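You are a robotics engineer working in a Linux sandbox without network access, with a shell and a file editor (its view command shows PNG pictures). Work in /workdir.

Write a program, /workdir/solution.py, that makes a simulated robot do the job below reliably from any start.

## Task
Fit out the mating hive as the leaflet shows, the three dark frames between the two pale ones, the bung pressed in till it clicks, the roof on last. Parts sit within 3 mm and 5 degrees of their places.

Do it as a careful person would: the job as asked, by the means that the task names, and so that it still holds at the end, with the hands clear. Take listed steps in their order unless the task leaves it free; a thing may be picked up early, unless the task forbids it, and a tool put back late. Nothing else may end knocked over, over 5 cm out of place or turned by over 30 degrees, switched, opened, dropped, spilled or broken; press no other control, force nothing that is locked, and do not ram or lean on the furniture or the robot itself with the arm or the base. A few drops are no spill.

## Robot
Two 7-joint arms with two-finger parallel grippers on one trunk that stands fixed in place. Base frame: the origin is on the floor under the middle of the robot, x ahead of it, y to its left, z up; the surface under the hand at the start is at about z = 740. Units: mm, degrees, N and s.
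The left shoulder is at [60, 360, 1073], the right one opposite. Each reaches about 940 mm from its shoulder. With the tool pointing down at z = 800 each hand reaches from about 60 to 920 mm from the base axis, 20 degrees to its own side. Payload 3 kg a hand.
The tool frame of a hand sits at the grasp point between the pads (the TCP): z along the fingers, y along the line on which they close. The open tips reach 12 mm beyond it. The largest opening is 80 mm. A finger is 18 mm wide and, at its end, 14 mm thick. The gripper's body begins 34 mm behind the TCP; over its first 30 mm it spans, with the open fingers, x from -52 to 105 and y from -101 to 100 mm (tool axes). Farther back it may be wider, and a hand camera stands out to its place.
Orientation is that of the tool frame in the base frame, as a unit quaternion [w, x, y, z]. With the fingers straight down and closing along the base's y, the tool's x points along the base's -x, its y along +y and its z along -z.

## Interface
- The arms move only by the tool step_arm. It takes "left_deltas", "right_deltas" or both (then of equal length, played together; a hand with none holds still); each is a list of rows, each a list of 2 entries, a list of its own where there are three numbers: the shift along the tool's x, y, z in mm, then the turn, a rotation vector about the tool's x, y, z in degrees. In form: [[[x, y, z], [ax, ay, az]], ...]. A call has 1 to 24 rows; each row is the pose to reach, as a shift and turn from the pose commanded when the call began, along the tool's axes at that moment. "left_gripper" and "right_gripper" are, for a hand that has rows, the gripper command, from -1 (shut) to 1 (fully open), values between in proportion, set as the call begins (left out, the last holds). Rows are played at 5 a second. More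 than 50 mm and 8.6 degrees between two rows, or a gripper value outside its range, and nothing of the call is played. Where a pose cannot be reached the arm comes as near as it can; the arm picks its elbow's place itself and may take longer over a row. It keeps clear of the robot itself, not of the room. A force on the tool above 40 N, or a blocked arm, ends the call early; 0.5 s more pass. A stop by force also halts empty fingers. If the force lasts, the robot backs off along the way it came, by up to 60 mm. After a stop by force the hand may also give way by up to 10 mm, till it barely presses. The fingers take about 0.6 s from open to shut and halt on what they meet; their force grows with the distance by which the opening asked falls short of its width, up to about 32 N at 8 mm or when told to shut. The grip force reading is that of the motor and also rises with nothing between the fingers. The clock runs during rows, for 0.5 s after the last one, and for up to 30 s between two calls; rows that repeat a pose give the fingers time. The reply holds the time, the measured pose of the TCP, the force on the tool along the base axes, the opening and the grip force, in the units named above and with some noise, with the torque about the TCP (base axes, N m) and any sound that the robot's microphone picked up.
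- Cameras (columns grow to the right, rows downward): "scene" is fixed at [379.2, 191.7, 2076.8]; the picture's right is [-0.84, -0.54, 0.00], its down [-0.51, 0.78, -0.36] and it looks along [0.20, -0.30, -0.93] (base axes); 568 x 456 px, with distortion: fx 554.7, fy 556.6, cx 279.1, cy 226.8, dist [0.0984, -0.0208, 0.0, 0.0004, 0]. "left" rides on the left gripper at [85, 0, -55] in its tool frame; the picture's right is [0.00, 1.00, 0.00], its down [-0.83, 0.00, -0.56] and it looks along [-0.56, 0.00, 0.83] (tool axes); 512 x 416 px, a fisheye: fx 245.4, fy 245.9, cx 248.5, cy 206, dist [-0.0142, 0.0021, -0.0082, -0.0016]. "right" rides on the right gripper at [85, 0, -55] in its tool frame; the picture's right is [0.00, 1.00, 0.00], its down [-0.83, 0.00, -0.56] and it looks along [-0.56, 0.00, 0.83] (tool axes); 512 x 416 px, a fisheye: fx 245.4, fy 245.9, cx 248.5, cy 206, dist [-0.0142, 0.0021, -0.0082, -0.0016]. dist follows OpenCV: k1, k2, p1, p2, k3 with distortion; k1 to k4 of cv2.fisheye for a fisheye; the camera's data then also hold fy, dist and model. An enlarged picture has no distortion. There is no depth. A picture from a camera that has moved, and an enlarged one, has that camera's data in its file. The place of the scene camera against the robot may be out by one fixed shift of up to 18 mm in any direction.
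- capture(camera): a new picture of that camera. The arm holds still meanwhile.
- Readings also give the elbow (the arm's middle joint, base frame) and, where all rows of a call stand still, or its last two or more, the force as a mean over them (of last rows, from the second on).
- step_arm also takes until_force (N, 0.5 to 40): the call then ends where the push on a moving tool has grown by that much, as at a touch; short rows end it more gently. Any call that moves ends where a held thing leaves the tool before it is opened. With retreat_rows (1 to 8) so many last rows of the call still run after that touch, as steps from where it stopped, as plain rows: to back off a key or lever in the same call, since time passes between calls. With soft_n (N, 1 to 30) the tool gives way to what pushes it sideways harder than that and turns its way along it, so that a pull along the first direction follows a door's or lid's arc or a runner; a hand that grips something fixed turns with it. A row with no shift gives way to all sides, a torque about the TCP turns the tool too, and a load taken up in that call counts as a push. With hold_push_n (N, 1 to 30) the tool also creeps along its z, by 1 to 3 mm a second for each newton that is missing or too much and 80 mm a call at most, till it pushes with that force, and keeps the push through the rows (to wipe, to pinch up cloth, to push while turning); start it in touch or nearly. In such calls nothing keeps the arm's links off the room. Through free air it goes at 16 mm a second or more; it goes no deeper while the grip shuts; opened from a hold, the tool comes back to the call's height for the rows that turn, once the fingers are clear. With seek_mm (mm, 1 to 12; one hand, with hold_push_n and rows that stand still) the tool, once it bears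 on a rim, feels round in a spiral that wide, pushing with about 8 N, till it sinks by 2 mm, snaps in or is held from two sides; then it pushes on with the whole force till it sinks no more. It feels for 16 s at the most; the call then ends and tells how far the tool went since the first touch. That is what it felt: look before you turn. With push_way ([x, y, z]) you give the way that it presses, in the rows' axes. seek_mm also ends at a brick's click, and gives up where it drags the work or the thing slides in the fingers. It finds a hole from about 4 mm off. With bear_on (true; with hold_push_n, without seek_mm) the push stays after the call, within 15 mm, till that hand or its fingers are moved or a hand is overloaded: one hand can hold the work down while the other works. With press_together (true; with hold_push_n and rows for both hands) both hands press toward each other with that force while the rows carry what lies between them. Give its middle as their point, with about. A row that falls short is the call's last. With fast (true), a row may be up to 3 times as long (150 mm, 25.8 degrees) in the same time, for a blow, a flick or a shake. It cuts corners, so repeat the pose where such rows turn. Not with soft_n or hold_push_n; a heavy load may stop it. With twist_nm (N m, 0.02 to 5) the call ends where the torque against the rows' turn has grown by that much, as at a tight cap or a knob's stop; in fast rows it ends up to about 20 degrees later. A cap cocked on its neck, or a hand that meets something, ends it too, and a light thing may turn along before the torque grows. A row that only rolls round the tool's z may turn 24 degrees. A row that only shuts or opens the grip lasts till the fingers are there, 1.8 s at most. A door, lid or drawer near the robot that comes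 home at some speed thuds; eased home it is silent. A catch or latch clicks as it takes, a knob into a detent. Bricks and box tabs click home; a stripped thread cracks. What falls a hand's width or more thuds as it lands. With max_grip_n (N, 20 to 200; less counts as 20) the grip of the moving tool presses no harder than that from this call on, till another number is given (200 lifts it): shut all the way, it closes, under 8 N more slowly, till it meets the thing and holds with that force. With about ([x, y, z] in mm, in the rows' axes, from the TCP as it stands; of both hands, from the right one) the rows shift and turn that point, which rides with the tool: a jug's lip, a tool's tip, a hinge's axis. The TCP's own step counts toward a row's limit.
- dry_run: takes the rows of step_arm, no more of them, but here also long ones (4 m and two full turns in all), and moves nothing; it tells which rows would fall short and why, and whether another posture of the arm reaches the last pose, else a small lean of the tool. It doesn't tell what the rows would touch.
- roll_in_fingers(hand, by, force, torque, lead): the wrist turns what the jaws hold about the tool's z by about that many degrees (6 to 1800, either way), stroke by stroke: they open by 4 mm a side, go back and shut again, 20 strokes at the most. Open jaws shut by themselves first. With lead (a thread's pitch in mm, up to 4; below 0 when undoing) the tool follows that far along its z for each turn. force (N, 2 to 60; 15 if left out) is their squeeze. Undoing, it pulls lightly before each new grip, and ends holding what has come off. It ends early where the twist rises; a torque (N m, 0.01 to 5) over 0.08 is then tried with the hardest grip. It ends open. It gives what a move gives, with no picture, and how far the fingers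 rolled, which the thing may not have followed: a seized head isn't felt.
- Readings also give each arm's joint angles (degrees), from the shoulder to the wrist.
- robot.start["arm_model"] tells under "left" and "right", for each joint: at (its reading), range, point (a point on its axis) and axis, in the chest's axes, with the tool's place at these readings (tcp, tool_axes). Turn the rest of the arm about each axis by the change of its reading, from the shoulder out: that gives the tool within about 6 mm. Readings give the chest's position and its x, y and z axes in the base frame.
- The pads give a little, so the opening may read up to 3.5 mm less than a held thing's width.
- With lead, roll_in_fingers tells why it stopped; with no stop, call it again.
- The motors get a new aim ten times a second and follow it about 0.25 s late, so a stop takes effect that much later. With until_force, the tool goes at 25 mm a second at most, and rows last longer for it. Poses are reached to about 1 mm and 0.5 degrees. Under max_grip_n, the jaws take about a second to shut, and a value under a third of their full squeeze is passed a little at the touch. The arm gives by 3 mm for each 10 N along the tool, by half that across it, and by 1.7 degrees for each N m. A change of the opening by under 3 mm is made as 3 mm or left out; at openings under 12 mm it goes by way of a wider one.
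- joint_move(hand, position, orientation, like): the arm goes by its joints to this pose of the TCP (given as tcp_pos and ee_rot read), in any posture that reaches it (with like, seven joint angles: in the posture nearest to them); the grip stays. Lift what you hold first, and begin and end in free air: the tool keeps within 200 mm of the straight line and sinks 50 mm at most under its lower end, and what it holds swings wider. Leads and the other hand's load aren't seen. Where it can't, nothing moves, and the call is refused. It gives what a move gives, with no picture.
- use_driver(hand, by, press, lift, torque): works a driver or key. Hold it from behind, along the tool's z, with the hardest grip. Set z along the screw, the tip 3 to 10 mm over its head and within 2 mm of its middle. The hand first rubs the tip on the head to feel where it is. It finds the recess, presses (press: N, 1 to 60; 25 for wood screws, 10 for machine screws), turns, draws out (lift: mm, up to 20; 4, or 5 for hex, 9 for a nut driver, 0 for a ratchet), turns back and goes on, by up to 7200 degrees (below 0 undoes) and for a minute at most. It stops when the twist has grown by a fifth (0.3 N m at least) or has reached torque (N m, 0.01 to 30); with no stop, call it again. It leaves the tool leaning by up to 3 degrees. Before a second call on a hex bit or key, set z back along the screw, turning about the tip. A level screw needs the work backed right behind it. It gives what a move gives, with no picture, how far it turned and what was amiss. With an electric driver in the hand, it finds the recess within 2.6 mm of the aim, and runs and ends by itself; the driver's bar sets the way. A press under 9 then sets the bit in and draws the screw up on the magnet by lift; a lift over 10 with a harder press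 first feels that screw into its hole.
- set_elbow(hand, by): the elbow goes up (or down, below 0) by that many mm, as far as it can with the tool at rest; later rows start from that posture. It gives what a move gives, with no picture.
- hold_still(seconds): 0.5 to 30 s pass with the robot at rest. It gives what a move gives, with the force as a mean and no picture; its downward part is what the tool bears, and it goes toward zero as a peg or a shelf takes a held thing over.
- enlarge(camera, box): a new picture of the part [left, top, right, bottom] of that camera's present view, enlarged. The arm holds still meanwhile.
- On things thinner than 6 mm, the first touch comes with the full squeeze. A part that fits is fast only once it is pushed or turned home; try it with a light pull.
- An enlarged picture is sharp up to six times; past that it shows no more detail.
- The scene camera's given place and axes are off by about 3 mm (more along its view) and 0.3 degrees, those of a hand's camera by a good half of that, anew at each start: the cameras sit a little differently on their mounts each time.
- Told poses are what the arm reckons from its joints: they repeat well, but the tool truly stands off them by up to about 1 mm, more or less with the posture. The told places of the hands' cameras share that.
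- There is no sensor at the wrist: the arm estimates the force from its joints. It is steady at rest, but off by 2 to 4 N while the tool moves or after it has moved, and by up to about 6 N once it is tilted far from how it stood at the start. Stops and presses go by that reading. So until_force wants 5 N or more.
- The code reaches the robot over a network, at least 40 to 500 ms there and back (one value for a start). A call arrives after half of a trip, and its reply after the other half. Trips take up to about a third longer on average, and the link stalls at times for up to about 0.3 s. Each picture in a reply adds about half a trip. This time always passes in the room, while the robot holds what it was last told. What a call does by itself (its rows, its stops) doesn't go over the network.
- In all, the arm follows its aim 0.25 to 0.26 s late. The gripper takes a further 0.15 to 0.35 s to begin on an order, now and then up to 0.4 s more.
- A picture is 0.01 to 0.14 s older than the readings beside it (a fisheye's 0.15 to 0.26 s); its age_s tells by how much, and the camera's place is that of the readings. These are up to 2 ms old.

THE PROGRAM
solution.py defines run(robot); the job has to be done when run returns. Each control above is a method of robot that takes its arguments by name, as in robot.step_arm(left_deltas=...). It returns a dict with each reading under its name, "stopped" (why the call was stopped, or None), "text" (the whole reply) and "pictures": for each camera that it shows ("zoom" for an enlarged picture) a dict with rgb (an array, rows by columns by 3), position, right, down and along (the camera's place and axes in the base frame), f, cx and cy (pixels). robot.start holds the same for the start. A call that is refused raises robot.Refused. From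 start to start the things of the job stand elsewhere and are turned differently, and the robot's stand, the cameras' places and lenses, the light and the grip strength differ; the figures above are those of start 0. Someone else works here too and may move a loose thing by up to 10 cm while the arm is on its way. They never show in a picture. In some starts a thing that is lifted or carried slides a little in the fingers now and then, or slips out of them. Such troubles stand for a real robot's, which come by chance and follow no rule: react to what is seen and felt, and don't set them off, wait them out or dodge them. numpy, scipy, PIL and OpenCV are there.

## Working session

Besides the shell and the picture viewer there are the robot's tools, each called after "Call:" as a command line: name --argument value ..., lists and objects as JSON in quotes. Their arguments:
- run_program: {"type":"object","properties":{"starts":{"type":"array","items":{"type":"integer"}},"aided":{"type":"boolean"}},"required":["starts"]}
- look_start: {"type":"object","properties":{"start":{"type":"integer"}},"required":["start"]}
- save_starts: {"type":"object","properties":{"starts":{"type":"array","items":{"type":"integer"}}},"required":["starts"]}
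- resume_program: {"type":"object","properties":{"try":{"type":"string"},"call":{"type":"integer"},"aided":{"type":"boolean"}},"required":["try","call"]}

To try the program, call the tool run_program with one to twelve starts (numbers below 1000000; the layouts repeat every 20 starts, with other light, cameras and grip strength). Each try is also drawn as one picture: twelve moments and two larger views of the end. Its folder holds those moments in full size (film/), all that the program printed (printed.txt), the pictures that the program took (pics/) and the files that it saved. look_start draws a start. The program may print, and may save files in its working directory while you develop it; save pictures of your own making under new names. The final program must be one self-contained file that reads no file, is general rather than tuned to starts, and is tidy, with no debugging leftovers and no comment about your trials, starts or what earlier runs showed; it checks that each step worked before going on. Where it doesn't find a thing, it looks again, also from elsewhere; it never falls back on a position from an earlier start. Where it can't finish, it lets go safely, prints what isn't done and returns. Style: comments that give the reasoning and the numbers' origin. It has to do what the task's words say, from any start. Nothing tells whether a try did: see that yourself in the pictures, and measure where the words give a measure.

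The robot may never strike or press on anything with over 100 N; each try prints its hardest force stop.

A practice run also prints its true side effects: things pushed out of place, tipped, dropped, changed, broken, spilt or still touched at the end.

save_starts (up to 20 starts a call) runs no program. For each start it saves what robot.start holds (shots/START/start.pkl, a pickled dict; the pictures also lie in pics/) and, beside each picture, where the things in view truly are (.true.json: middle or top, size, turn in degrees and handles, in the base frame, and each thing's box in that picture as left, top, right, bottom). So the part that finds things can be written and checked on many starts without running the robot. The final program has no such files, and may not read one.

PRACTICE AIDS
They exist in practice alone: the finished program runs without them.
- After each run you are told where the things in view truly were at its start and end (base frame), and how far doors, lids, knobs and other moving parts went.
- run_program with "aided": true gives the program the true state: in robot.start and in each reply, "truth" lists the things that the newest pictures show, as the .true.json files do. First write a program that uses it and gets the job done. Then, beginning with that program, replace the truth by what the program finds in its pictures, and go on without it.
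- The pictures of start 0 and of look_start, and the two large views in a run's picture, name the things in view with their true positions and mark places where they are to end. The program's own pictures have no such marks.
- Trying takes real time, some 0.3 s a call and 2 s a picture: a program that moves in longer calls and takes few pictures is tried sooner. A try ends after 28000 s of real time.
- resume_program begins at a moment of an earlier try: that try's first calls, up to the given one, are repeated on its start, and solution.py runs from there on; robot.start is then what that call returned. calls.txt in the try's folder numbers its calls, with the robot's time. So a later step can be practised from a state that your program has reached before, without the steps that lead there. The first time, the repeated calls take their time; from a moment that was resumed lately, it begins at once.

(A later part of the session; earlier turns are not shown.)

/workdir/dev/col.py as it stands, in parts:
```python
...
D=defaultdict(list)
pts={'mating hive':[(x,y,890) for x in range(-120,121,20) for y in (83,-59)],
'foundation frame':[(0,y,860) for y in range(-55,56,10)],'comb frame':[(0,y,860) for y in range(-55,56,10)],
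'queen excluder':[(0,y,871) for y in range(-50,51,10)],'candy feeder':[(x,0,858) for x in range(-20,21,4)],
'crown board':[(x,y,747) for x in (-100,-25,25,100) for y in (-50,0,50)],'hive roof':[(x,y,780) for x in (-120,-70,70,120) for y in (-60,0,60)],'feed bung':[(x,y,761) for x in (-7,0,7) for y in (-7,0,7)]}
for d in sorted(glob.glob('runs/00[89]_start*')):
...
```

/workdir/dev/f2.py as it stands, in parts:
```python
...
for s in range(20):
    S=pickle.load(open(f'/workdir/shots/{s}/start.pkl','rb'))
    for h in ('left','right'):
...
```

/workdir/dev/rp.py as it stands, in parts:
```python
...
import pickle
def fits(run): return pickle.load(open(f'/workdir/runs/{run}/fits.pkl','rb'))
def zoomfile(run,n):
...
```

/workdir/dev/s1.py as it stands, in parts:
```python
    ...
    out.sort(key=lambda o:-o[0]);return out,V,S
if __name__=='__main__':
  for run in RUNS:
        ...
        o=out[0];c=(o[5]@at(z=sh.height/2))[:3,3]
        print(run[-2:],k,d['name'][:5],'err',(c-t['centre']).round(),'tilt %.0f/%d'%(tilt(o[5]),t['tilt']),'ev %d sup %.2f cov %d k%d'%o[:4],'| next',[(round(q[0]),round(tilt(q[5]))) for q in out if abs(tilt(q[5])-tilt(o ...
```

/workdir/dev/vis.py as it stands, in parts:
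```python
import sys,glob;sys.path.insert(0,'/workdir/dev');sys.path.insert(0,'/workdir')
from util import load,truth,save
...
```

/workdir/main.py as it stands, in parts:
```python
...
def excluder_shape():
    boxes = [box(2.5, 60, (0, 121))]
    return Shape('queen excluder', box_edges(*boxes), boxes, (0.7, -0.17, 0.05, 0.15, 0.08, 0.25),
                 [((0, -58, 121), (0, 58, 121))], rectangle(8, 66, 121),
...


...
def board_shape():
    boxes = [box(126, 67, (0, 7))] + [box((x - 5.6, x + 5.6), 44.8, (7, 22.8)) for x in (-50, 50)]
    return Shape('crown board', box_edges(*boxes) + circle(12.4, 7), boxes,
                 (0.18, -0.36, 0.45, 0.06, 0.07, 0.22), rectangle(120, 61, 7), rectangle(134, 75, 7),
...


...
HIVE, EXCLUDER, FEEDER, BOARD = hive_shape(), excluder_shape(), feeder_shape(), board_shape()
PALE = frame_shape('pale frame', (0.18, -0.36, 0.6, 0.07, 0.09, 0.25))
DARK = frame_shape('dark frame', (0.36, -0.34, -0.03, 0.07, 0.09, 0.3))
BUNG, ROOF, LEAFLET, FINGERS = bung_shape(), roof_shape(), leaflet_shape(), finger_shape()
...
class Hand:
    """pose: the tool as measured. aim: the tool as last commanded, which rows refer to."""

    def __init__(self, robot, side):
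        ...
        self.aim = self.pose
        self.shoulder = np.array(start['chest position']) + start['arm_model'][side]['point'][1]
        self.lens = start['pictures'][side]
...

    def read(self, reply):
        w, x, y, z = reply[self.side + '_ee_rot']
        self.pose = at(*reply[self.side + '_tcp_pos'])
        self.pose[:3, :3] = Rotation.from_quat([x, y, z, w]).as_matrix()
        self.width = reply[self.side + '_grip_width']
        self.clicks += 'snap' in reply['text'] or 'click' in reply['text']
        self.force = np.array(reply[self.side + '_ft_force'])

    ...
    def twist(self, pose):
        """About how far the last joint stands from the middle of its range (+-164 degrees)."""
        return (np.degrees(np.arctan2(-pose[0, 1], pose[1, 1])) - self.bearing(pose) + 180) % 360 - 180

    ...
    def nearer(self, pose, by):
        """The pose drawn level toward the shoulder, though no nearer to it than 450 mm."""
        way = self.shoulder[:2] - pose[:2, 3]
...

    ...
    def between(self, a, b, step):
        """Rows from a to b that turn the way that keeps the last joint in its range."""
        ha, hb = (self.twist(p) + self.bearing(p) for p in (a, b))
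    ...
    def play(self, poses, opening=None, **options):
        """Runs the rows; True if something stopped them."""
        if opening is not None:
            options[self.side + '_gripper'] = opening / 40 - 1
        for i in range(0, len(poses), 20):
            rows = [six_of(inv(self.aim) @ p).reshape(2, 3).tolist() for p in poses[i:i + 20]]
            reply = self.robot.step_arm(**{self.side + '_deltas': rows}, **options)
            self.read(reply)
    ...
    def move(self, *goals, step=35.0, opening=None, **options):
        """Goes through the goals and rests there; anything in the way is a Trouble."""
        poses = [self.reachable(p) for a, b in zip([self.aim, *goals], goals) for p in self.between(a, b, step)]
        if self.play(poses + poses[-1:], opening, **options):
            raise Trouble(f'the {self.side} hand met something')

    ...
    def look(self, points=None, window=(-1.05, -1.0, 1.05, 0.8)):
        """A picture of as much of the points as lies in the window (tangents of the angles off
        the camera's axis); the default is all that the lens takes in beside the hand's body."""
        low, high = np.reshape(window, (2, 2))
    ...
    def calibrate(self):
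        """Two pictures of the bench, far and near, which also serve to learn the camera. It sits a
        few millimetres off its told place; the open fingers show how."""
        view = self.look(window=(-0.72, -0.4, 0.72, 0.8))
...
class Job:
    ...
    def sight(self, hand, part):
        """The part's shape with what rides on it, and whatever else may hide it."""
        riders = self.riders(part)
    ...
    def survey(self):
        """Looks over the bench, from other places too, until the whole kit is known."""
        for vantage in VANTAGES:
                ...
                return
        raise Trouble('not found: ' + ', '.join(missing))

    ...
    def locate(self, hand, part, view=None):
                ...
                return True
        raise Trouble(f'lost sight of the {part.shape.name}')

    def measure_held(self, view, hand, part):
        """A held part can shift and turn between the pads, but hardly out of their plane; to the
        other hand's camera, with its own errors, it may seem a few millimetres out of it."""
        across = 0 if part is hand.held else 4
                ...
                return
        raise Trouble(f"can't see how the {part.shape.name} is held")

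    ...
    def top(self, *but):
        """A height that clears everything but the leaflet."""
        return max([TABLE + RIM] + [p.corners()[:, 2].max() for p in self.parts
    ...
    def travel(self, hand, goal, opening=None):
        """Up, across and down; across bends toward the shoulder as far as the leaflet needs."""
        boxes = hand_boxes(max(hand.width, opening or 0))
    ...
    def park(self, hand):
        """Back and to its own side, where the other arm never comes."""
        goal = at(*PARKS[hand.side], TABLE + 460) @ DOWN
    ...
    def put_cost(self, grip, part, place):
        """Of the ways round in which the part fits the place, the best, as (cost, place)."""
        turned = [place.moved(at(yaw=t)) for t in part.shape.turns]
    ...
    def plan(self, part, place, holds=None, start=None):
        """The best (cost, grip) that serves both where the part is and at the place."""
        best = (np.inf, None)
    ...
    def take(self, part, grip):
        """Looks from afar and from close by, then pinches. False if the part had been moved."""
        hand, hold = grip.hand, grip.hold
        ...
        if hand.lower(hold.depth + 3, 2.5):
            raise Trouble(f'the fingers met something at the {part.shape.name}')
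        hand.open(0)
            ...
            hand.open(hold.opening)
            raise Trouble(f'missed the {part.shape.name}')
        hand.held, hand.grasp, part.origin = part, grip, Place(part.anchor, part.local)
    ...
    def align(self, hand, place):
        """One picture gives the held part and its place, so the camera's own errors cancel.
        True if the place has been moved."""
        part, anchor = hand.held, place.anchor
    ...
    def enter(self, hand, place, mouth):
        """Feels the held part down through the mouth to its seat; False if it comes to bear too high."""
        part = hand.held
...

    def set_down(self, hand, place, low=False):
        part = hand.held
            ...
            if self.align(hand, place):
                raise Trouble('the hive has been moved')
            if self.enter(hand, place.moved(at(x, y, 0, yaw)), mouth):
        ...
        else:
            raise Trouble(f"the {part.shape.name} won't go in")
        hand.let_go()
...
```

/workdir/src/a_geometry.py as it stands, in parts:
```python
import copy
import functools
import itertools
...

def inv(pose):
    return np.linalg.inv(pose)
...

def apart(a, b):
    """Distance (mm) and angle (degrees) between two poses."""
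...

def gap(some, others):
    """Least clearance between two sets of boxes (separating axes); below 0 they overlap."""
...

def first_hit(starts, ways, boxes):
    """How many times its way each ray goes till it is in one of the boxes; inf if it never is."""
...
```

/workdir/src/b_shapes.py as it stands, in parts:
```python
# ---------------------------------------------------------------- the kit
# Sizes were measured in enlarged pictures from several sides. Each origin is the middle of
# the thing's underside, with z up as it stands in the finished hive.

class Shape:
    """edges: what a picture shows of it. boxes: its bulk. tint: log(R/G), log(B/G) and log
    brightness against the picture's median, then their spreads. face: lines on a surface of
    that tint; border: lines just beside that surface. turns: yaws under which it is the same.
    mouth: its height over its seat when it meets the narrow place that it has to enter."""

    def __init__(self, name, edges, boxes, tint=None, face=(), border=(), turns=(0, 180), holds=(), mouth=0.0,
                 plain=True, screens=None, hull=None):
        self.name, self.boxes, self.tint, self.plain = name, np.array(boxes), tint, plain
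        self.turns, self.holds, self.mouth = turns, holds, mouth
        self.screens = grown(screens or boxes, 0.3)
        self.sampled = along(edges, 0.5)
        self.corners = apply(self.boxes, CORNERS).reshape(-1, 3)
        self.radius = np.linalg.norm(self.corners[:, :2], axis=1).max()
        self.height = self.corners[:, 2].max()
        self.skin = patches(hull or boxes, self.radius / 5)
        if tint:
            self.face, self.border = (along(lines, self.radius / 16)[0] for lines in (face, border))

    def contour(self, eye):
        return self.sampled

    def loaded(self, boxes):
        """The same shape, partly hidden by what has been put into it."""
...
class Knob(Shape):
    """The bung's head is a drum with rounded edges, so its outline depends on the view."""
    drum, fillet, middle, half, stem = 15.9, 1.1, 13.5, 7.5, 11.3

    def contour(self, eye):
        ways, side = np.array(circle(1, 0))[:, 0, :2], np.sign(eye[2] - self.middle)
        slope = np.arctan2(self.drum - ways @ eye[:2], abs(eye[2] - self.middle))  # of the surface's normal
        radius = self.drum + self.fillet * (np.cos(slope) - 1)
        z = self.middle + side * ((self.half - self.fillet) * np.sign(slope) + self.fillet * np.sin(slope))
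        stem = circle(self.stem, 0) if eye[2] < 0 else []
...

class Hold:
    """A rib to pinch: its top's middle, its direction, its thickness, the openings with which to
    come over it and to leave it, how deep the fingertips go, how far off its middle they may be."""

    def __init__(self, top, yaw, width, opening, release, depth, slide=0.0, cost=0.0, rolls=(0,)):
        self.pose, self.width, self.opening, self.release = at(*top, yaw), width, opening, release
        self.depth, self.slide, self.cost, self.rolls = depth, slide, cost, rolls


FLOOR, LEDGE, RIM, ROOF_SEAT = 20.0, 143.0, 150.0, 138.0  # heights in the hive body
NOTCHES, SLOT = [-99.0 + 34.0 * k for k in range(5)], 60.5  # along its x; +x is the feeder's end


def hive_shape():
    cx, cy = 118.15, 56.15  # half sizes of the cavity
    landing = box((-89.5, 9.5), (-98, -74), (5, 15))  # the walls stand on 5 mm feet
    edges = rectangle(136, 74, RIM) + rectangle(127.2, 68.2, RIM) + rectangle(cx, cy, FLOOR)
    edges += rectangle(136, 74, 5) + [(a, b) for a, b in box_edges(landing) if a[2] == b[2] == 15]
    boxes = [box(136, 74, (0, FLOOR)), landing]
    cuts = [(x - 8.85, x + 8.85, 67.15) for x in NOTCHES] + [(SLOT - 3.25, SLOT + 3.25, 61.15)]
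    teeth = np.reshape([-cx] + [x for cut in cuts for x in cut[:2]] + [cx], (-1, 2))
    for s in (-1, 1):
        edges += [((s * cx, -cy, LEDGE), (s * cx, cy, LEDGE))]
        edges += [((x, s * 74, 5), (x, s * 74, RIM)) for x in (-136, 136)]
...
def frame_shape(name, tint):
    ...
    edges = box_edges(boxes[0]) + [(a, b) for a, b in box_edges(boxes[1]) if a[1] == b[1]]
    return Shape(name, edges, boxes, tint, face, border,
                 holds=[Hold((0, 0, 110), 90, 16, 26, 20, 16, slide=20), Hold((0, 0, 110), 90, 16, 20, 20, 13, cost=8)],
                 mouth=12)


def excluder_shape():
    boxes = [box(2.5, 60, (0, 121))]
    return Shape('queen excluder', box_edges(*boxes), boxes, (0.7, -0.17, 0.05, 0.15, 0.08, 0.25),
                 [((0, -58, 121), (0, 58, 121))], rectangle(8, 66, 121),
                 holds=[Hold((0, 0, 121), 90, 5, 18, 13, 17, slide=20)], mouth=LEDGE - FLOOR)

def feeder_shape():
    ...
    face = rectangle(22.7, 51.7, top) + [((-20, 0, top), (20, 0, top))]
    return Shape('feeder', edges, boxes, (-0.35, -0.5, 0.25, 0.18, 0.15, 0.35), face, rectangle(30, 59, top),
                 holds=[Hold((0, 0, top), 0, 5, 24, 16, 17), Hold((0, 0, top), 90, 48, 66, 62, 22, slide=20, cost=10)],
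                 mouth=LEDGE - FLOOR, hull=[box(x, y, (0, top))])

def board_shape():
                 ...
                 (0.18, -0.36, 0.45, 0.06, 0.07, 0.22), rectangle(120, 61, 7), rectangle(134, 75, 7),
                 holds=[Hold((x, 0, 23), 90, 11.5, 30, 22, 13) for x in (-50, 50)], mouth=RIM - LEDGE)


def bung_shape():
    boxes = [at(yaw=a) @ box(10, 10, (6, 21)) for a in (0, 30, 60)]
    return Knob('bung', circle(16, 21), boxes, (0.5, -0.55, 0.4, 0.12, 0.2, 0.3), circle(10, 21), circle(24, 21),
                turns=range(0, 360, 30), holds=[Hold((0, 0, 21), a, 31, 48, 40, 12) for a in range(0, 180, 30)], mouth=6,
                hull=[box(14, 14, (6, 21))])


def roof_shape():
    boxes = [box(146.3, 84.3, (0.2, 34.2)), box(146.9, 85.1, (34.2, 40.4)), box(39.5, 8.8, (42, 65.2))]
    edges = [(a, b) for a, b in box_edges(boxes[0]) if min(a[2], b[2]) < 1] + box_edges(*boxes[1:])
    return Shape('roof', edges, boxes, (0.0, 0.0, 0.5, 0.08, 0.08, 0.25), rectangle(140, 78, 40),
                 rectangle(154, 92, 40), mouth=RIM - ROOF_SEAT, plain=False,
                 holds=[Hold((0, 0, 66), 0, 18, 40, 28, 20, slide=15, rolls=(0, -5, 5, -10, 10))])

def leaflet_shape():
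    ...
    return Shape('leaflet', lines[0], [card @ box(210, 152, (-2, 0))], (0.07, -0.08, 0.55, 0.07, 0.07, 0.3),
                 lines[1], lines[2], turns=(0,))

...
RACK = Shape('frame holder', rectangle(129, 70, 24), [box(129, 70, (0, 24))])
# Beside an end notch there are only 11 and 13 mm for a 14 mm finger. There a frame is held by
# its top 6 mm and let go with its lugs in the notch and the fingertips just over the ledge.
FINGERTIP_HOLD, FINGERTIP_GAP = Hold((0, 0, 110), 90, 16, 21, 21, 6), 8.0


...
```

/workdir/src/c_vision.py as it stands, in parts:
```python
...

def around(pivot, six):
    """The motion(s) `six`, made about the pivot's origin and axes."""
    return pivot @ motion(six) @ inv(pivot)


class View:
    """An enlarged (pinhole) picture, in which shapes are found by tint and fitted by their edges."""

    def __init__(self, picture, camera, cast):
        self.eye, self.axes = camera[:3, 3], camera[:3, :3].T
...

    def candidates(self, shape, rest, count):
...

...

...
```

```bash
cd /workdir && cp -r src src_v2 && cat > /tmp/e1.py <<'EOF'
import sys; sys.path.insert(0,'/workdir/dev')
from ed import sub
sub('a','import copy\n','import collections\nimport copy\n')
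sub('a','''def inv(pose):''','''def heading(pose):
    return np.degrees(np.arctan2(-pose[0, 1], pose[1, 1]))


def inv(pose):''')
sub('a','''def apart(a, b):''','''def around(pivot, six):
    """The motion(s) `six`, made about the pivot's origin and axes."""
    return pivot @ motion(six) @ inv(pivot)


def apart(a, b):''')
sub('c','''def around(pivot, six):
    """The motion(s) `six`, made about the pivot's origin and axes."""
    return pivot @ motion(six) @ inv(pivot)


''','')
s=open('/workdir/src/a_geometry.py').read()
i=s.index('def gap('); j=s.index('def first_hit')
s=s[:i]+'''def gap(some, others, far=10.0):
    """Least clearance between two sets of boxes (separating axes), up to `far`; below 0 they overlap."""
    between = some[:, None, :3, 3] - others[None, :, :3, 3]
    extent = np.abs(some[:, None, :3, :3]).sum(3) + np.abs(others[None, :, :3, :3]).sum(3)
    i, j = np.nonzero((np.abs(between) - extent).max(2) < far)
    a, b = some[i, :3, :3].swapaxes(1, 2), others[j, :3, :3].swapaxes(1, 2)
    axes = np.concatenate([a, b, np.cross(a[:, :, None], b[:, None]).reshape(-1, 9, 3)], 1)
    lengths = np.linalg.norm(axes, axis=2)
    axes = (axes / np.maximum(lengths, 1e-6)[..., None]).swapaxes(1, 2)
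    room = np.abs(between[i, j, None] @ axes).sum(1) - np.abs(a @ axes).sum(1) - np.abs(b @ axes).sum(1)
    return np.where(lengths > 1e-6, room, -np.inf).max(1).min(initial=far)


'''+s[j:]
open('/workdir/src/a_geometry.py','w').write(s)

# ---- shapes
s=open('/workdir/src/b_shapes.py').read()
i=s.index('class Shape:'); j=s.index('    def contour(self, eye):\n        return self.sampled')
s=s[:i]+'''class Shape:
    """edges: what a picture shows of it. boxes: its bulk. tint: log(R/G), log(B/G) and log
    brightness against the picture's median, then their spreads. face: lines on a surface of
    that tint; border: lines just beside that surface. turns: yaws under which it is the same.
    holds: where to take it as it stands; spares: where else, once it has fallen. rests: rolls
    at which it can be put down on the bench. mouth: its height over its seat when it meets the
    narrow place that it has to enter. plain: whether it is of one colour all over."""

    def __init__(self, name, edges, boxes, tint=None, face=(), border=(), turns=(0, 180), holds=(), spares=(),
                 rests=(0,), mouth=0.0, plain=True, screens=None, hull=None):
        self.name, self.boxes, self.tint, self.plain = name, np.array(boxes), tint, plain
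        self.turns, self.holds, self.spares, self.rests, self.mouth = turns, holds, spares, rests, mouth
        self.screens = grown(screens or boxes, 0.3)
        self.sampled = along(edges, 0.5)
        self.corners = apply(self.boxes, CORNERS).reshape(-1, 3)
        self.radius = np.linalg.norm(self.corners[:, :2], axis=1).max()
        self.height = self.corners[:, 2].max()
        self.skin = patches(hull or boxes, self.radius / 5)
        self.middle = at(z=(self.skin[0][:, 2].min() + self.height) / 2)
        if tint:
            self.face, self.border = (along(lines, self.radius / 16)[0] for lines in (face, border))

'''+s[j:]
s=s.replace('drum, fillet, middle, half, stem = 15.9, 1.1, 13.5, 7.5, 11.3','drum, fillet, half, stem = 15.9, 1.1, 7.5, 11.3')
s=s.replace('''        ways, side = np.array(circle(1, 0))[:, 0, :2], np.sign(eye[2] - self.middle)
        slope = np.arctan2(self.drum - ways @ eye[:2], abs(eye[2] - self.middle))  # of the surface's normal
''','''        ways, middle = np.array(circle(1, 0))[:, 0, :2], self.middle[2, 3]
        slope = np.arctan2(self.drum - ways @ eye[:2], abs(eye[2] - middle))  # of the surface's normal
''')
s=s.replace("z = self.middle + side * ((self.half","z = middle + np.sign(eye[2] - middle) * ((self.half")
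i=s.index('class Hold:'); j=s.index('FLOOR, LEDGE')
s=s[:i]+'''class Hold:
    """A rib to pinch. pose: the middle of its top, with x along the rib and z out of it. Then its
    thickness, the openings with which to come over it and to leave it, and how deep the fingertips
    go. slides, leans and rolls are the choices of Grip; swing is the depth of the roll's axis."""

    def __init__(self, pose, width, opening, release, depth, slides=(0,), leans=range(-45, 46, 5), rolls=(0,),
                 swing=0.0, cost=0.0):
        self.pose, self.width, self.opening, self.release = pose, width, opening, release
        self.depth, self.swing, self.cost = depth, swing, cost
        self.choices = list(itertools.product((0, 180), leans, slides, np.arange(depth, min(depth - 1, 7), -3), rolls))


def both(*numbers):
    return [0] + [sign * n for n in numbers for sign in (-1, 1)]


def leaning_hold(pose, width):
    """A plate that leans is taken with the tool more upright than itself; the jaws then right it."""
    return Hold(pose, width, width + 10, width + 6, 16, both(25, 50), both(15, 30, 45), both(10, 20, 30, 40), 50, cost=10)


ANY_LEAN = both(15, 30, 37, 45, 52, 60)
'''+s[j:]
s=s.replace('''    return Shape(name, edges, boxes, tint, face, border,
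                 holds=[Hold((0, 0, 110), 90, 16, 26, 20, 16, slide=20), Hold((0, 0, 110), 90, 16, 20, 20, 13, cost=8)],
                 mouth=12)
''','''    holds = [Hold(FRAME_TOP, 16, 26, 20, 16, both(20)), Hold(FRAME_TOP, 16, 20, 20, 13, cost=8)]
    spares = [FINGERTIP_HOLD, leaning_hold(FRAME_TOP, 16), leaning_hold(roll(180) @ at(yaw=90), 16)]
    spares += [Hold(at(0, s * 65.7, 105) @ roll(-90 * s), 9.6, 22, 20, 12, both(8), ANY_LEAN, cost=20) for s in (-1, 1)]
    # On end it stands on a lug and on a corner of its body.
    return Shape(name, edges, boxes, tint, face, border, holds=holds, spares=spares, rests=(0, 82.2), mouth=12)
''')
s=s.replace('''                 holds=[Hold((0, 0, 121), 90, 5, 18, 13, 17, slide=20)], mouth=LEDGE - FLOOR)''',
'''                 holds=[Hold(top, 5, 18, 13, 17, both(20))], spares=[leaning_hold(top, 5)], rests=(), mouth=LEDGE - FLOOR)''')
s=s.replace("    boxes = [box(2.5, 60, (0, 121))]\n","    boxes, top = [box(2.5, 60, (0, 121))], at(z=121, yaw=90)\n")
s=s.replace('''    return Shape('feeder', edges, boxes, (-0.35, -0.5, 0.25, 0.18, 0.15, 0.35), face, rectangle(30, 59, top),
                 holds=[Hold((0, 0, top), 0, 5, 24, 16, 17), Hold((0, 0, top), 90, 48, 66, 62, 22, slide=20, cost=10)],
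                 mouth=LEDGE - FLOOR, hull=[box(x, y, (0, top))])''',
'''    holds = [Hold(at(z=top), 5, 24, 16, 17), Hold(at(z=top, yaw=90), 48, 66, 62, 22, both(20), cost=10)]
    spares = [Hold(at(z=top), 5, 24, 16, 17, both(7, 14), ANY_LEAN, both(10, 20), 10, cost=15)]
    spares += [Hold(at(z=top / 2) @ roll(angle) @ at(z=half, yaw=90), 48, 68, 62, 25, both(35), ANY_LEAN, both(15), 20, cost=10)
               for angle, half in ((0, top / 2), (90, y), (180, top / 2), (270, y))]
    return Shape('feeder', edges, boxes, (-0.35, -0.5, 0.25, 0.18, 0.15, 0.35), face, rectangle(30, 59, top),
                 holds=holds, spares=spares, rests=(0, 90), mouth=LEDGE - FLOOR, hull=[box(x, y, (0, top))])''')
s=s.replace("holds=[Hold((x, 0, 23), 90, 11.5, 30, 22, 13) for x in (-50, 50)]","holds=[Hold(at(x, 0, 23, 90), 11.5, 30, 22, 13) for x in (-50, 50)]")
i=s.index('def bung_shape'); j=s.index('def roof_shape')
s=s[:i]+'''def bung_shape():
    boxes = [at(yaw=a) @ box(11, 11, (6, 21)) for a in (0, 30, 60)] + [box(7.8, 7.8, (0, 6))]
    holds, under = ([Hold(side @ at(yaw=a), 31, 48, 40, 12, leans=leans) for a in range(0, 180, 30)]
                    for side, leans in ((at(z=21), range(-45, 46, 5)), (at(z=6) @ roll(180), ANY_LEAN)))
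    # Let go at 20 degrees it rocks upright, and at 105 onto its side.
    return Knob('bung', circle(16, 21), boxes, (0.5, -0.55, 0.4, 0.12, 0.2, 0.3), circle(10, 21), circle(24, 21),
                turns=range(0, 360, 30), holds=holds, spares=under, rests=(0, 20, 90, 105), mouth=6,
                hull=[box(14, 14, (6, 21))])


'''+s[j:]
s=s.replace("holds=[Hold((0, 0, 66), 0, 18, 40, 28, 20, slide=15, rolls=(0, -5, 5, -10, 10))])","holds=[Hold(at(z=66), 18, 38, 28, 20, both(15), rolls=both(5, 10), swing=8)])")
s=s.replace("lines[1], lines[2], turns=(0,))","lines[1], lines[2], turns=(0,), plain=False)")
s=s.replace('''# Beside an end notch there are only 11 and 13 mm for a 14 mm finger. There a frame is held by
# its top 6 mm and let go with its lugs in the notch and the fingertips just over the ledge.
FINGERTIP_HOLD, FINGERTIP_GAP = Hold((0, 0, 110), 90, 16, 21, 21, 6), 8.0
''','''RACKED, RACK_FLOOR = (EXCLUDER, PALE, DARK), 10.0  # what comes in the holder, and how high it stands there
''')
s=s.replace('''

def hive_shape():''','''FRAME_TOP = at(z=110, yaw=90)
# Beside an end notch there are only 11 and 13 mm for a 14 mm finger. There a frame is held by
# its top 6 mm and let go with its lugs in the notch and the fingertips just over the ledge.
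FINGERTIP_HOLD, FINGERTIP_GAP = Hold(FRAME_TOP, 16, 21, 21, 6, cost=25), 8.0


def hive_shape():''')
open('/workdir/src/b_shapes.py','w').write(s)

# ---- vision
sub('c','''    def __init__(self, picture, camera, cast):
        self.eye, self.axes = camera[:3, 3], camera[:3, :3].T
''','''    def __init__(self, picture, camera, cast, hands):
        self.eye, self.axes, self.hands = camera[:3, 3], camera[:3, :3].T, hands
''')
sub('c','''    def candidates(self, shape, rest, count):
        """Where the shape's tint suggests that it stands; `rest` is its pose but for place and yaw."""
        face, border = apply(rest, shape.face), apply(rest, shape.border)
''','''    def candidates(self, shape, floor, count):
        """Where the shape's tint suggests that it stands upright, at the given height."""
''')
sub('c','face[:, 2].mean())','floor + shape.face[:, 2].mean())')
sub('c','n = int(np.linalg.norm(border[:, :2]','n = int(np.linalg.norm(shape.border[:, :2]')
sub('c','((face, 1.0), (border, -0.6))','((shape.face, 1.0), (shape.border, -0.6))')
sub('c','at(xs[column], ys[row], 0, best_yaw[row, column]) @ rest for','at(xs[column], ys[row], floor, best_yaw[row, column]) for')
sub('c','def find(self, shape, rest, blockers, count=4):','def find(self, shape, floor, blockers, count):')
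sub('c','self.candidates(shape, rest, count)','self.candidates(shape, floor, count)')
sub('c','at(z=-shape.height / 2)','inv(shape.middle)')
EOF
python /tmp/e1.py
cat > src/d_hand.py <<'EOF'
# ---------------------------------------------------------------- a hand

GUARD = 8.0  # N: over the 2 to 4 N by which the force reads wrong while the tool moves
UP = np.array([0.0, 0.0, 1.0])


class Hand:
    """pose: the tool as measured. aim: the tool as last commanded, which rows refer to."""

    def __init__(self, robot, side):
        start = robot.start
        self.robot, self.side, self.sign = robot, side, 1 if side == 'left' else -1
        self.other, self.held, self.grip, self.clicks = None, None, None, 0
        self.read(start)
        self.aim = self.pose
        self.shoulder = np.array(start['chest position']) + start['arm_model'][side]['point'][1]
        self.lens = start['pictures'][side]
        camera = at(*self.lens['position'])
        camera[:3, :3] = np.transpose([self.lens[k] for k in ('right', 'down', 'along')])
        self.mount, self.cast = inv(self.pose) @ camera, np.zeros(2, np.float32)

    def call(self, control, **arguments):
        try:
            return getattr(self.robot, control)(**arguments)
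        except self.robot.Refused as refusal:
            raise Trouble(f'{control} was refused: {refusal}') from refusal

    def read(self, reply):
        w, x, y, z = reply[self.side + '_ee_rot']
        self.pose = at(*reply[self.side + '_tcp_pos'])
        self.pose[:3, :3] = Rotation.from_quat([x, y, z, w]).as_matrix()
        self.width = reply[self.side + '_grip_width']
        self.clicks += 'snap' in reply['text'] or 'click' in reply['text']

    # ------------------------------------------------------------ reach

    def bearing(self, pose):
        x, y = pose[:2, 3] - self.shoulder[:2]
        return np.degrees(np.arctan2(y, x))

    def twist(self, pose):
        """About how far the last joint stands from the middle of its range (+-164 degrees)."""
        return (heading(pose) - self.bearing(pose) + 45 * self.sign + 180) % 360 - 180

    def wrist(self, pose):
        """By the arm's model the wrist lies 207 mm behind the tool and 88 mm to the shoulder's side."""
        behind = pose[:3, 3] - 207 * pose[:3, 2]
        way = self.shoulder - behind
        way -= way @ pose[:3, 2] * pose[:3, 2]
        return behind + 88 * way / np.linalg.norm(way)

    def span(self, pose):
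        return np.linalg.norm(self.wrist(pose) - self.shoulder)

    def slack(self, pose):
        """Millimetres of reach to spare; the span can be 212 to 719 mm, and a margin is kept."""
        span = self.span(pose)
        return min(705 - span, span - 260, 3 * (159 - abs(self.twist(pose))))

    def nearer(self, pose, by):
        """The pose drawn level toward the shoulder, though no nearer to it than 450 mm."""
        way = self.shoulder[:2] - pose[:2, 3]
        distance = np.linalg.norm(way)
        return at(*(way / distance * np.clip(min(by, distance - 450), 0, None))) @ pose

    def reachable(self, pose):
        return self.nearer(pose, self.span(pose) - 708)

    def between(self, a, b, step):
        """Rows from a to b that turn the way that keeps the last joint in its range."""
        ha, hb = (self.twist(p) + self.bearing(p) - 45 * self.sign for p in (a, b))
        tilt_a, tilt_b = (inv(at(*p[:3, 3], h)) @ p for p, h in ((a, ha), (b, hb)))
        tip, shift = six_of(inv(tilt_a) @ tilt_b), b[:3, 3] - a[:3, 3]
        turn = abs(hb - ha) + np.linalg.norm(tip)
        n = int(max(np.linalg.norm(shift) / step, turn / min(8, step / 3))) + 1
        return [at(*(a[:3, 3] + t * shift), ha + t * (hb - ha)) @ tilt_a @ motion(t * tip)
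                for t in np.arange(1, n + 1) / n]

    def route(self, goals, step):
        return [self.reachable(p) for a, b in zip([self.aim, *goals], goals) for p in self.between(a, b, step)]

    def rows(self, poses):
        return {self.side + '_deltas': [six_of(inv(self.aim) @ p).reshape(2, 3).tolist() for p in poses]}

    def can_go(self, *goals):
        """Asks the robot; slack() knows nothing of the joints that limit a far leaning tool."""
        legs = [self.between(a, b, 35) for a, b in zip([self.aim, *goals], goals)]
        poses = [self.reachable(leg[i]) for leg in legs for i in np.linspace(0, len(leg) - 1, 24 // len(legs)).astype(int)]
        return 'fall short' not in self.call('dry_run', **self.rows(poses))['text']

    # ------------------------------------------------------------ moving

    def play(self, poses, opening=None, **options):
        """Runs the rows; True if something stopped them."""
        if opening is not None:
            options[self.side + '_gripper'] = opening / 40 - 1
        for i in range(0, len(poses), 24):
            reply = self.call('step_arm', **self.rows(poses[i:i + 24]), **options)
            self.read(reply)
            self.aim = self.pose if reply['stopped'] else poses[i:i + 24][-1]
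            if self.held and self.width < 0.4 * self.grip.hold.width:
                raise Trouble(f'the {self.let_go().shape.name} slipped out of the fingers')
            if reply['stopped']:
                return True
        return False

    def move(self, *goals, step=35.0, opening=None, **options):
        """Goes through the goals and rests there; anything in the way is a Trouble."""
        poses = self.route(goals, step)
        if self.play(poses + poses[-1:], opening, **options):
            raise Trouble(f'the {self.side} hand met something')
        if np.any(np.greater(apart(self.pose, self.aim), (10, 4))):
            raise Trouble(f'the {self.side} hand fell short')

    def push(self, shift, step, force=GUARD):
        """A straight move that ends at a touch; True if it did."""
        return self.play(self.between(self.aim, at(*shift) @ self.aim, step), until_force=force)

    def ease(self, point, goal, offsets):
        """Brings a frame that rides with the tool toward the goal, by way of the given offsets.
        Friction leaves the tool some tenths of a millimetre off its aim, so each step makes up for
        the mean of what the earlier ones lacked. The wrist sticks within 0.3 degrees and jumps if
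        it is urged, so small angles are left as they are."""
        before = offsets[0]
        for count, offset in enumerate(offsets, 1):
            error = six_of(inv(self.pose @ point) @ at(*before) @ goal)
            error *= np.r_[1 / count, 1 / count, 1, (np.abs(error[3:]) > (0.5, 0.5, 0.2)) / count]
            self.move(at(*(offset - before)) @ self.aim @ around(point, error), step=4, until_force=GUARD)
            before = offset

    def open(self, opening):
        self.play([self.aim], opening)

    def let_go(self):
        part, self.held = self.held, None
        part.attach(None)
        return part

    def withdraw(self):
        """Back along the fingers, slowly while they are still beside what they held."""
        self.move(self.aim @ at(z=-20), step=7)
        self.move(self.aim @ at(z=-50))

    # ------------------------------------------------------------ its camera

    def look(self, points=None, window=(-1.05, -1.0, 1.05, 0.8)):
        """A picture of as much of the points as lies in the window (tangents of the angles off
        the camera's axis); the default is all that the lens takes in beside the hand's body."""
        low, high = np.reshape(window, (2, 2))
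        if points is not None:
            local = apply(inv(self.pose @ self.mount), points)
            xy = local[:, :2] / np.maximum(local[:, 2:], 1.0)
            low, high = np.clip([xy.min(0) - 0.07, xy.max(0) + 0.07], low, high)
        # The enlargement is the square round the box, so a flat box names its middle row.
        half = max(0.25, (high - low).max() / 2)
        ends = (low + high) / 2 + [[-half, 0], [half, 0]]
        r = np.linalg.norm(ends, axis=1, keepdims=True)
        (left, a), (right, b) = [self.lens['cx'], self.lens['cy']] + self.lens['f'] * ends * np.arctan(r) / r
        area = [int(left), int((a + b) / 2) - 2, int(right), int((a + b) / 2) + 2]
        picture = self.call('enlarge', camera=self.side, box=area)['pictures']['zoom']
        fingers = grown(hand_boxes(self.width + 3 * bool(self.held))[4:], 0.5)  # the pads give when they hold
        hands = np.concatenate([self.pose @ fingers, self.other.pose @ hand_boxes(self.other.width)])
        return View(picture, self.pose @ self.mount, self.cast, hands)

    def calibrate(self):
        """Two pictures of the bench, far and near, which also serve to learn the camera. It sits a
        few millimetres off its told place; the open fingers show how."""
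        far = self.look(window=(-0.72, -0.4, 0.72, 0.8))
        clear = self.pose @ FINGERS.boxes
        found = far.search(FINGERS, self.pose, self.pose, (5, 5, 5, 0, 0, 0), clear)
        found, support, _ = refine([(far, clear)], FINGERS, found, self.pose, self.pose, (5, 5, 5, 0.01, 0.01, 0.01))
        if support > 0.5:
            self.mount = at(*(inv(found) @ self.pose)[:3, 3]) @ self.mount
        near = self.look(window=(-0.85, -1.0, 0.85, 0.45))
        cast = near.balance()
        self.cast = self.cast + cast
        far.colour[..., :2] -= cast
        return far, near


EOF
echo >> src/c_vision.py; tail -c 200 src/c_vision.py | cat -A | tail -4
```

```text
if all(np.abs(pose[:3, :3].T @ other[:3, :3]).max(0).min() < 0.985 or apart(pose, other)[0] > 8 for other in best):$
            best.append(pose)$
    return [pose @ to_foot for pose in best[:count]]$
$
```

```bash
cd /workdir && python - <<'EOF'
import sys; sys.path.insert(0,'/workdir/dev')
from ed import sub
sub('d','''        for i in range(0, len(poses), 24):
            reply = self.call('step_arm', **self.rows(poses[i:i + 24]), **options)
            self.read(reply)
            self.aim = self.pose if reply['stopped'] else poses[i:i + 24][-1]
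''','''        for i in range(0, len(poses), 20):  # 20 rows turn by less than half a circle
            reply = self.call('step_arm', **self.rows(poses[i:i + 20]), **options)
            self.read(reply)
            self.aim = self.pose if reply['stopped'] else poses[i:i + 20][-1]
''')
EOF
rm src/e_job.py; echo >> src/c_vision.py
cat > src/e_scene.py <<'EOF'
# ---------------------------------------------------------------- what is where

BENCH = box((150, 1150), 900, (TABLE - 50, TABLE))
KIT = {HIVE: 1, BOARD: 1, ROOF: 1, FEEDER: 1, EXCLUDER: 1, BUNG: 1, DARK: 3, PALE: 2}


class Rider:
    """Has a pose that goes along with its anchor (a hand or a part), if it has one."""

    def __init__(self, anchor, local):
        self.anchor, self.local = anchor, local

    @property
    def pose(self):
        return self.anchor.pose @ self.local if self.anchor else self.local


class Place(Rider):
    """Where a part is to go. mouth: as in Shape, 0 on the open bench. press: how far below the
    seat the tool is aimed, so that the part is sure to bear on it."""

    def __init__(self, anchor, local, mouth=0.0, press=1.5):
        super().__init__(anchor, local)
        self.mouth, self.press = mouth, press

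    def moved(self, by):
        return Place(self.anchor, self.local @ by, self.mouth, self.press)

    def seat(self, part):
        """Of the ways round in which the part fits here, the one nearest to how it is."""
        return min((self.pose @ at(yaw=t) for t in part.shape.turns), key=lambda p: apart(p, part.pose)[1])


class Part(Rider):
    """A thing and where it is believed to be. home: where it last stood as it should."""

    def __init__(self, shape, pose):
        super().__init__(None, pose)
        self.shape, self.home, self.penalty = shape, None, collections.Counter()

    def put(self, pose):
        self.local = inv(self.anchor.pose) @ pose if self.anchor else pose

    def attach(self, anchor):
        pose, self.anchor = self.pose, anchor
        self.put(pose)

    def upright(self):
        return tilt(self.pose) < 3

    def corners(self):
        return apply(self.pose, self.shape.corners)

    def middle(self):
        return (self.pose @ self.shape.middle)[:3, 3]

    def peak(self):
        return (self.pose @ at(z=self.shape.height))[:3, 3]

    def base(self):
        return self.anchor.base() if isinstance(self.anchor, Part) else self


class Scene:
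    """The things on the bench, and how pictures correct what is believed of them."""

    def __init__(self):
        self.parts = []

    def every(self, *shapes):
        return [p for p in self.parts if p.shape in shapes]

    def missing(self):
        return [shape for shape, count in KIT.items() if len(self.every(shape)) < count]

    def riders(self, part):
        return [p for p in self.parts if p is not part and p.base() is part]

    def bulk(self, *but):
        return np.concatenate([[BENCH]] + [p.pose @ p.shape.boxes for p in self.parts if p not in but])

    def top(self, *but):
        """A height that clears everything but the leaflet."""
        return max([TABLE + RIM] + [p.corners()[:, 2].max() for p in self.parts
                                    if p not in but and p.shape is not LEAFLET]) + 22

    def blockers(self, view, *but):
        return np.concatenate([view.hands] + [p.pose @ p.shape.screens for p in self.parts if p not in but])

    def sight(self, view, part):
        """The part's shape with what rides on it, and whatever else may hide it."""
        riders = self.riders(part)
        shape = part.shape.loaded([inv(part.pose) @ p.pose @ p.shape.screens for p in riders])
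        return shape, self.blockers(view, part, *riders)

    def vacant(self, shape, pose, *but):
        """Whether a shape can be there without standing inside something else."""
        return gap(pose @ shape.boxes, self.bulk(*but, *self.every(LEAFLET, RACK))) > -5

    def settle(self, part):
        """A single picture tells height and tilt poorly, but a loose part has to rest on the bench
        or the holder: it gets the height that is near, and no tilt if it has hardly any."""
        lowest = min(part.corners(), key=lambda corner: corner[2])
        floors = [0]
        for rack in self.every(RACK):
            if np.all(np.abs(apply(inv(rack.pose), lowest[None])[0, :2]) < RACK.corners[-1, :2]):
                floors = [RACK_FLOOR, RACK.height]
        floor = TABLE + min(floors, key=lambda z: abs(TABLE + z - lowest[2]))
        if not part.anchor and abs(floor - lowest[2]) < 7:
            upright = at(*part.peak()[:2], floor, heading(part.pose))
            part.put(upright if part.upright() else at(z=floor - lowest[2]) @ part.pose)

    # ------------------------------------------------------------ the first look

    def discover(self, views):
        """Adds what is still missing of the kit, from the best sightings."""
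        for shape in self.missing():
            floor = TABLE + RACK_FLOOR * (shape in RACKED)
            sightings = [s for view in views for s in view.find(shape, floor, self.blockers(view), KIT[shape] + 3)]
            for _, pose in sorted(sightings, key=lambda s: -s[0]):
                if shape in self.missing() and self.vacant(shape, pose):
                    self.parts.append(Part(shape, pose))
        if not self.missing():
            racked = [p.pose for p in self.every(*RACKED)]
            self.parts.append(Part(RACK, at(*np.mean(racked, axis=0)[:2, 3], TABLE, heading(racked[-1]))))

    def discover_leaflet(self, views):
        """The leaflet stands at the back and faces the robot."""
        pose = at(900, -100, TABLE, -90)
        for spans, counts in (((500, 200, 40), (51, 21, 9)), ((20, 20, 8), (11, 11, 9))):
            poses = pose @ np.array([at(x, y, 0, yaw) for x, y, yaw in lattice(spans, counts)])
            score = sum(view.tint_score(LEAFLET, poses) for view in views)
            pose = poses[score.argmax()]
        if score.max() > 0.15:
            self.parts.append(Part(LEAFLET, pose))
            for view in views:
                self.fit(view, self.parts[-1], [[(15, 15, 0, 0, 0, 3)]], (10, 10, 1, 0.3, 0.3, 3), least=0.6)

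    # ------------------------------------------------------------ a part that is about where it was

    def fit(self, view, part, chains, sigmas, least=0.45):
        """Corrects a part's pose from a picture; False if it isn't about where it was. A chain is
        a run of searches; the chains compete, unless one leaves no doubt."""
        shape, blockers = self.sight(view, part)
        pivot = part.anchor.pose if isinstance(part.anchor, Hand) else at(*part.peak())
        best = (-np.inf, 0.0, None)
        for chain in chains:
            pose = part.pose
            for spans in chain:
                pose = view.search(shape, pose, pivot, spans, blockers)
            pose, support, evidence = refine([(view, blockers)], shape, pose, part.pose, pivot, sigmas)
            best = max(best, (support * max(evidence, 1), support, pose), key=lambda b: b[0])
            if best[1] > 0.8:
                break
        if best[1] >= least:
            part.put(best[2])
        return best[1] >= least

    def fit_loose(self, view, part):
        self.settle(part)
        turn = 0 if part.shape is BUNG else 2
        return self.fit(view, part, [[(5, 5, 0, 0, 0, turn)], []], (4, 4, 1, 0.25, 0.25, 3))

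    def fit_held(self, view, part, across=0):
        """A held part can shift and turn between the pads, but hardly out of their plane; to the
        other hand's camera, with its own errors, it may seem a few millimetres `across` it."""
        near, far, sideways = (3 + across, across, 3, 0, 2, 0), (12, across, 12, 0, 12, 0), (0, 1.2, 0, 1.5, 0, 1.5)
        chains = [[near, sideways], [], [sideways, near], [far, sideways]]
        sigmas = (4, 0.5 + across, 4, 1, 4, 0.7)
        return self.fit(view, part, chains, sigmas) or self.fit(view, part, [[(0, 0, 0, 0, 50, 0), far, sideways]], sigmas)

    def fit_seated(self, view, part, place):
        """Whether the part is in its place. Riding on a ledge or a rim lifts it by 6 mm or more."""
        seat = place.seat(part)
        part.put(seat)
        seen = self.fit(view, part, [[(2, 2, 8, 0, 0, 0)], []], (2, 2, 5, 1.5, 1, 2))
        top = at(z=part.shape.height)
        off = np.abs(six_of(inv(seat @ top) @ part.pose @ top))
        part.put(seat)
        return seen and np.hypot(*off[:2]) < 2.5 and off[2] < min(0.4 * place.mouth, 4) and off[3:].max() < 3

    def refind(self, view, part):
        """Looks for a standing part as far round its old place as someone may have moved it."""
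        shape, blockers = self.sight(view, part)
        sightings = [(merit, pose) for merit, pose in view.find(shape, part.pose[2, 3], blockers, 6)
                     if apart(pose, part.pose)[0] < 160 and self.vacant(part.shape, pose, part, *self.riders(part))]
        if sightings:
            part.put(max(sightings, key=lambda s: s[0])[1])
        return bool(sightings)

    # ------------------------------------------------------------ a part that may lie anyhow

    def silhouettes(self, views, part):
        alike = [BENCH @ at(z=-1)] + [one for p in self.parts if p is not part and p.shape.tint
                                      and stain(np.array(p.shape.tint), part.shape) > 0.3 for one in p.pose @ p.shape.boxes]
        return [Silhouette(view, part.shape, self.blockers(view, part), np.array(alike)) for view in views]

    def glimpse(self, views, part, near):
        """About where the part's middle is, or None. The leaflet's drawings have its hue too."""
        taboo = np.concatenate([[BENCH]] + [grown(p.pose @ p.shape.boxes, 25) for p in self.every(LEAFLET)])
        return blob(self.silhouettes(views, part), part.shape, near, taboo)

    def choose(self, views, part, guesses):
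        """Fits each guess to all the views and keeps that with the most edge to show for it; where
        a part looks the same turned over, the more upright one wins."""
        sights = [(view, self.sight(view, part)[1]) for view in views]
        shape, best = self.sight(views[0], part)[0], (0, None)
        for pose in guesses:
            for _ in range(2):
                pose, support, evidence = refine(sights, shape, pose, pose, pose @ shape.middle, (5, 5, 5, 5, 5, 5))
            if support > 0.4:
                best = max(best, (evidence * (1 - tilt(pose) / 1500), pose), key=lambda b: b[0])
        if best[0]:
            part.put(best[1])
        return best[0] > 0

    def recognise(self, views, part, middle):
        """Finds the part round that middle, at any tilt; False if it isn't there."""
        shape, blockers = self.sight(views[-1], part)
        guesses = [pose @ around(shape.middle, (0, 0, 0, angle, 0, 0))
                   for pose in tumble(self.silhouettes(views, part), shape, middle) for angle in (0, 90, 180, 270)]
        guesses += [views[-1].search(shape, pose, at(*pose[:3, 3]), (12, 12, 8, 0, 0, 0), blockers)
                    for pose in (part.pose, (part.home or part).pose)]
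        guesses += [pose for _, pose in views[-1].find(shape, TABLE, blockers, 2)]
        part.attach(None)
        if not self.choose(views, part, guesses):
            return False
        if shape is BUNG and not part.upright():  # it is round: let one of its holds lie level
            part.put(part.pose @ at(yaw=np.degrees(np.arctan2(-part.pose[2, 0], part.pose[2, 1]))))
        self.settle(part)
        for hive in self.every(HIVE):
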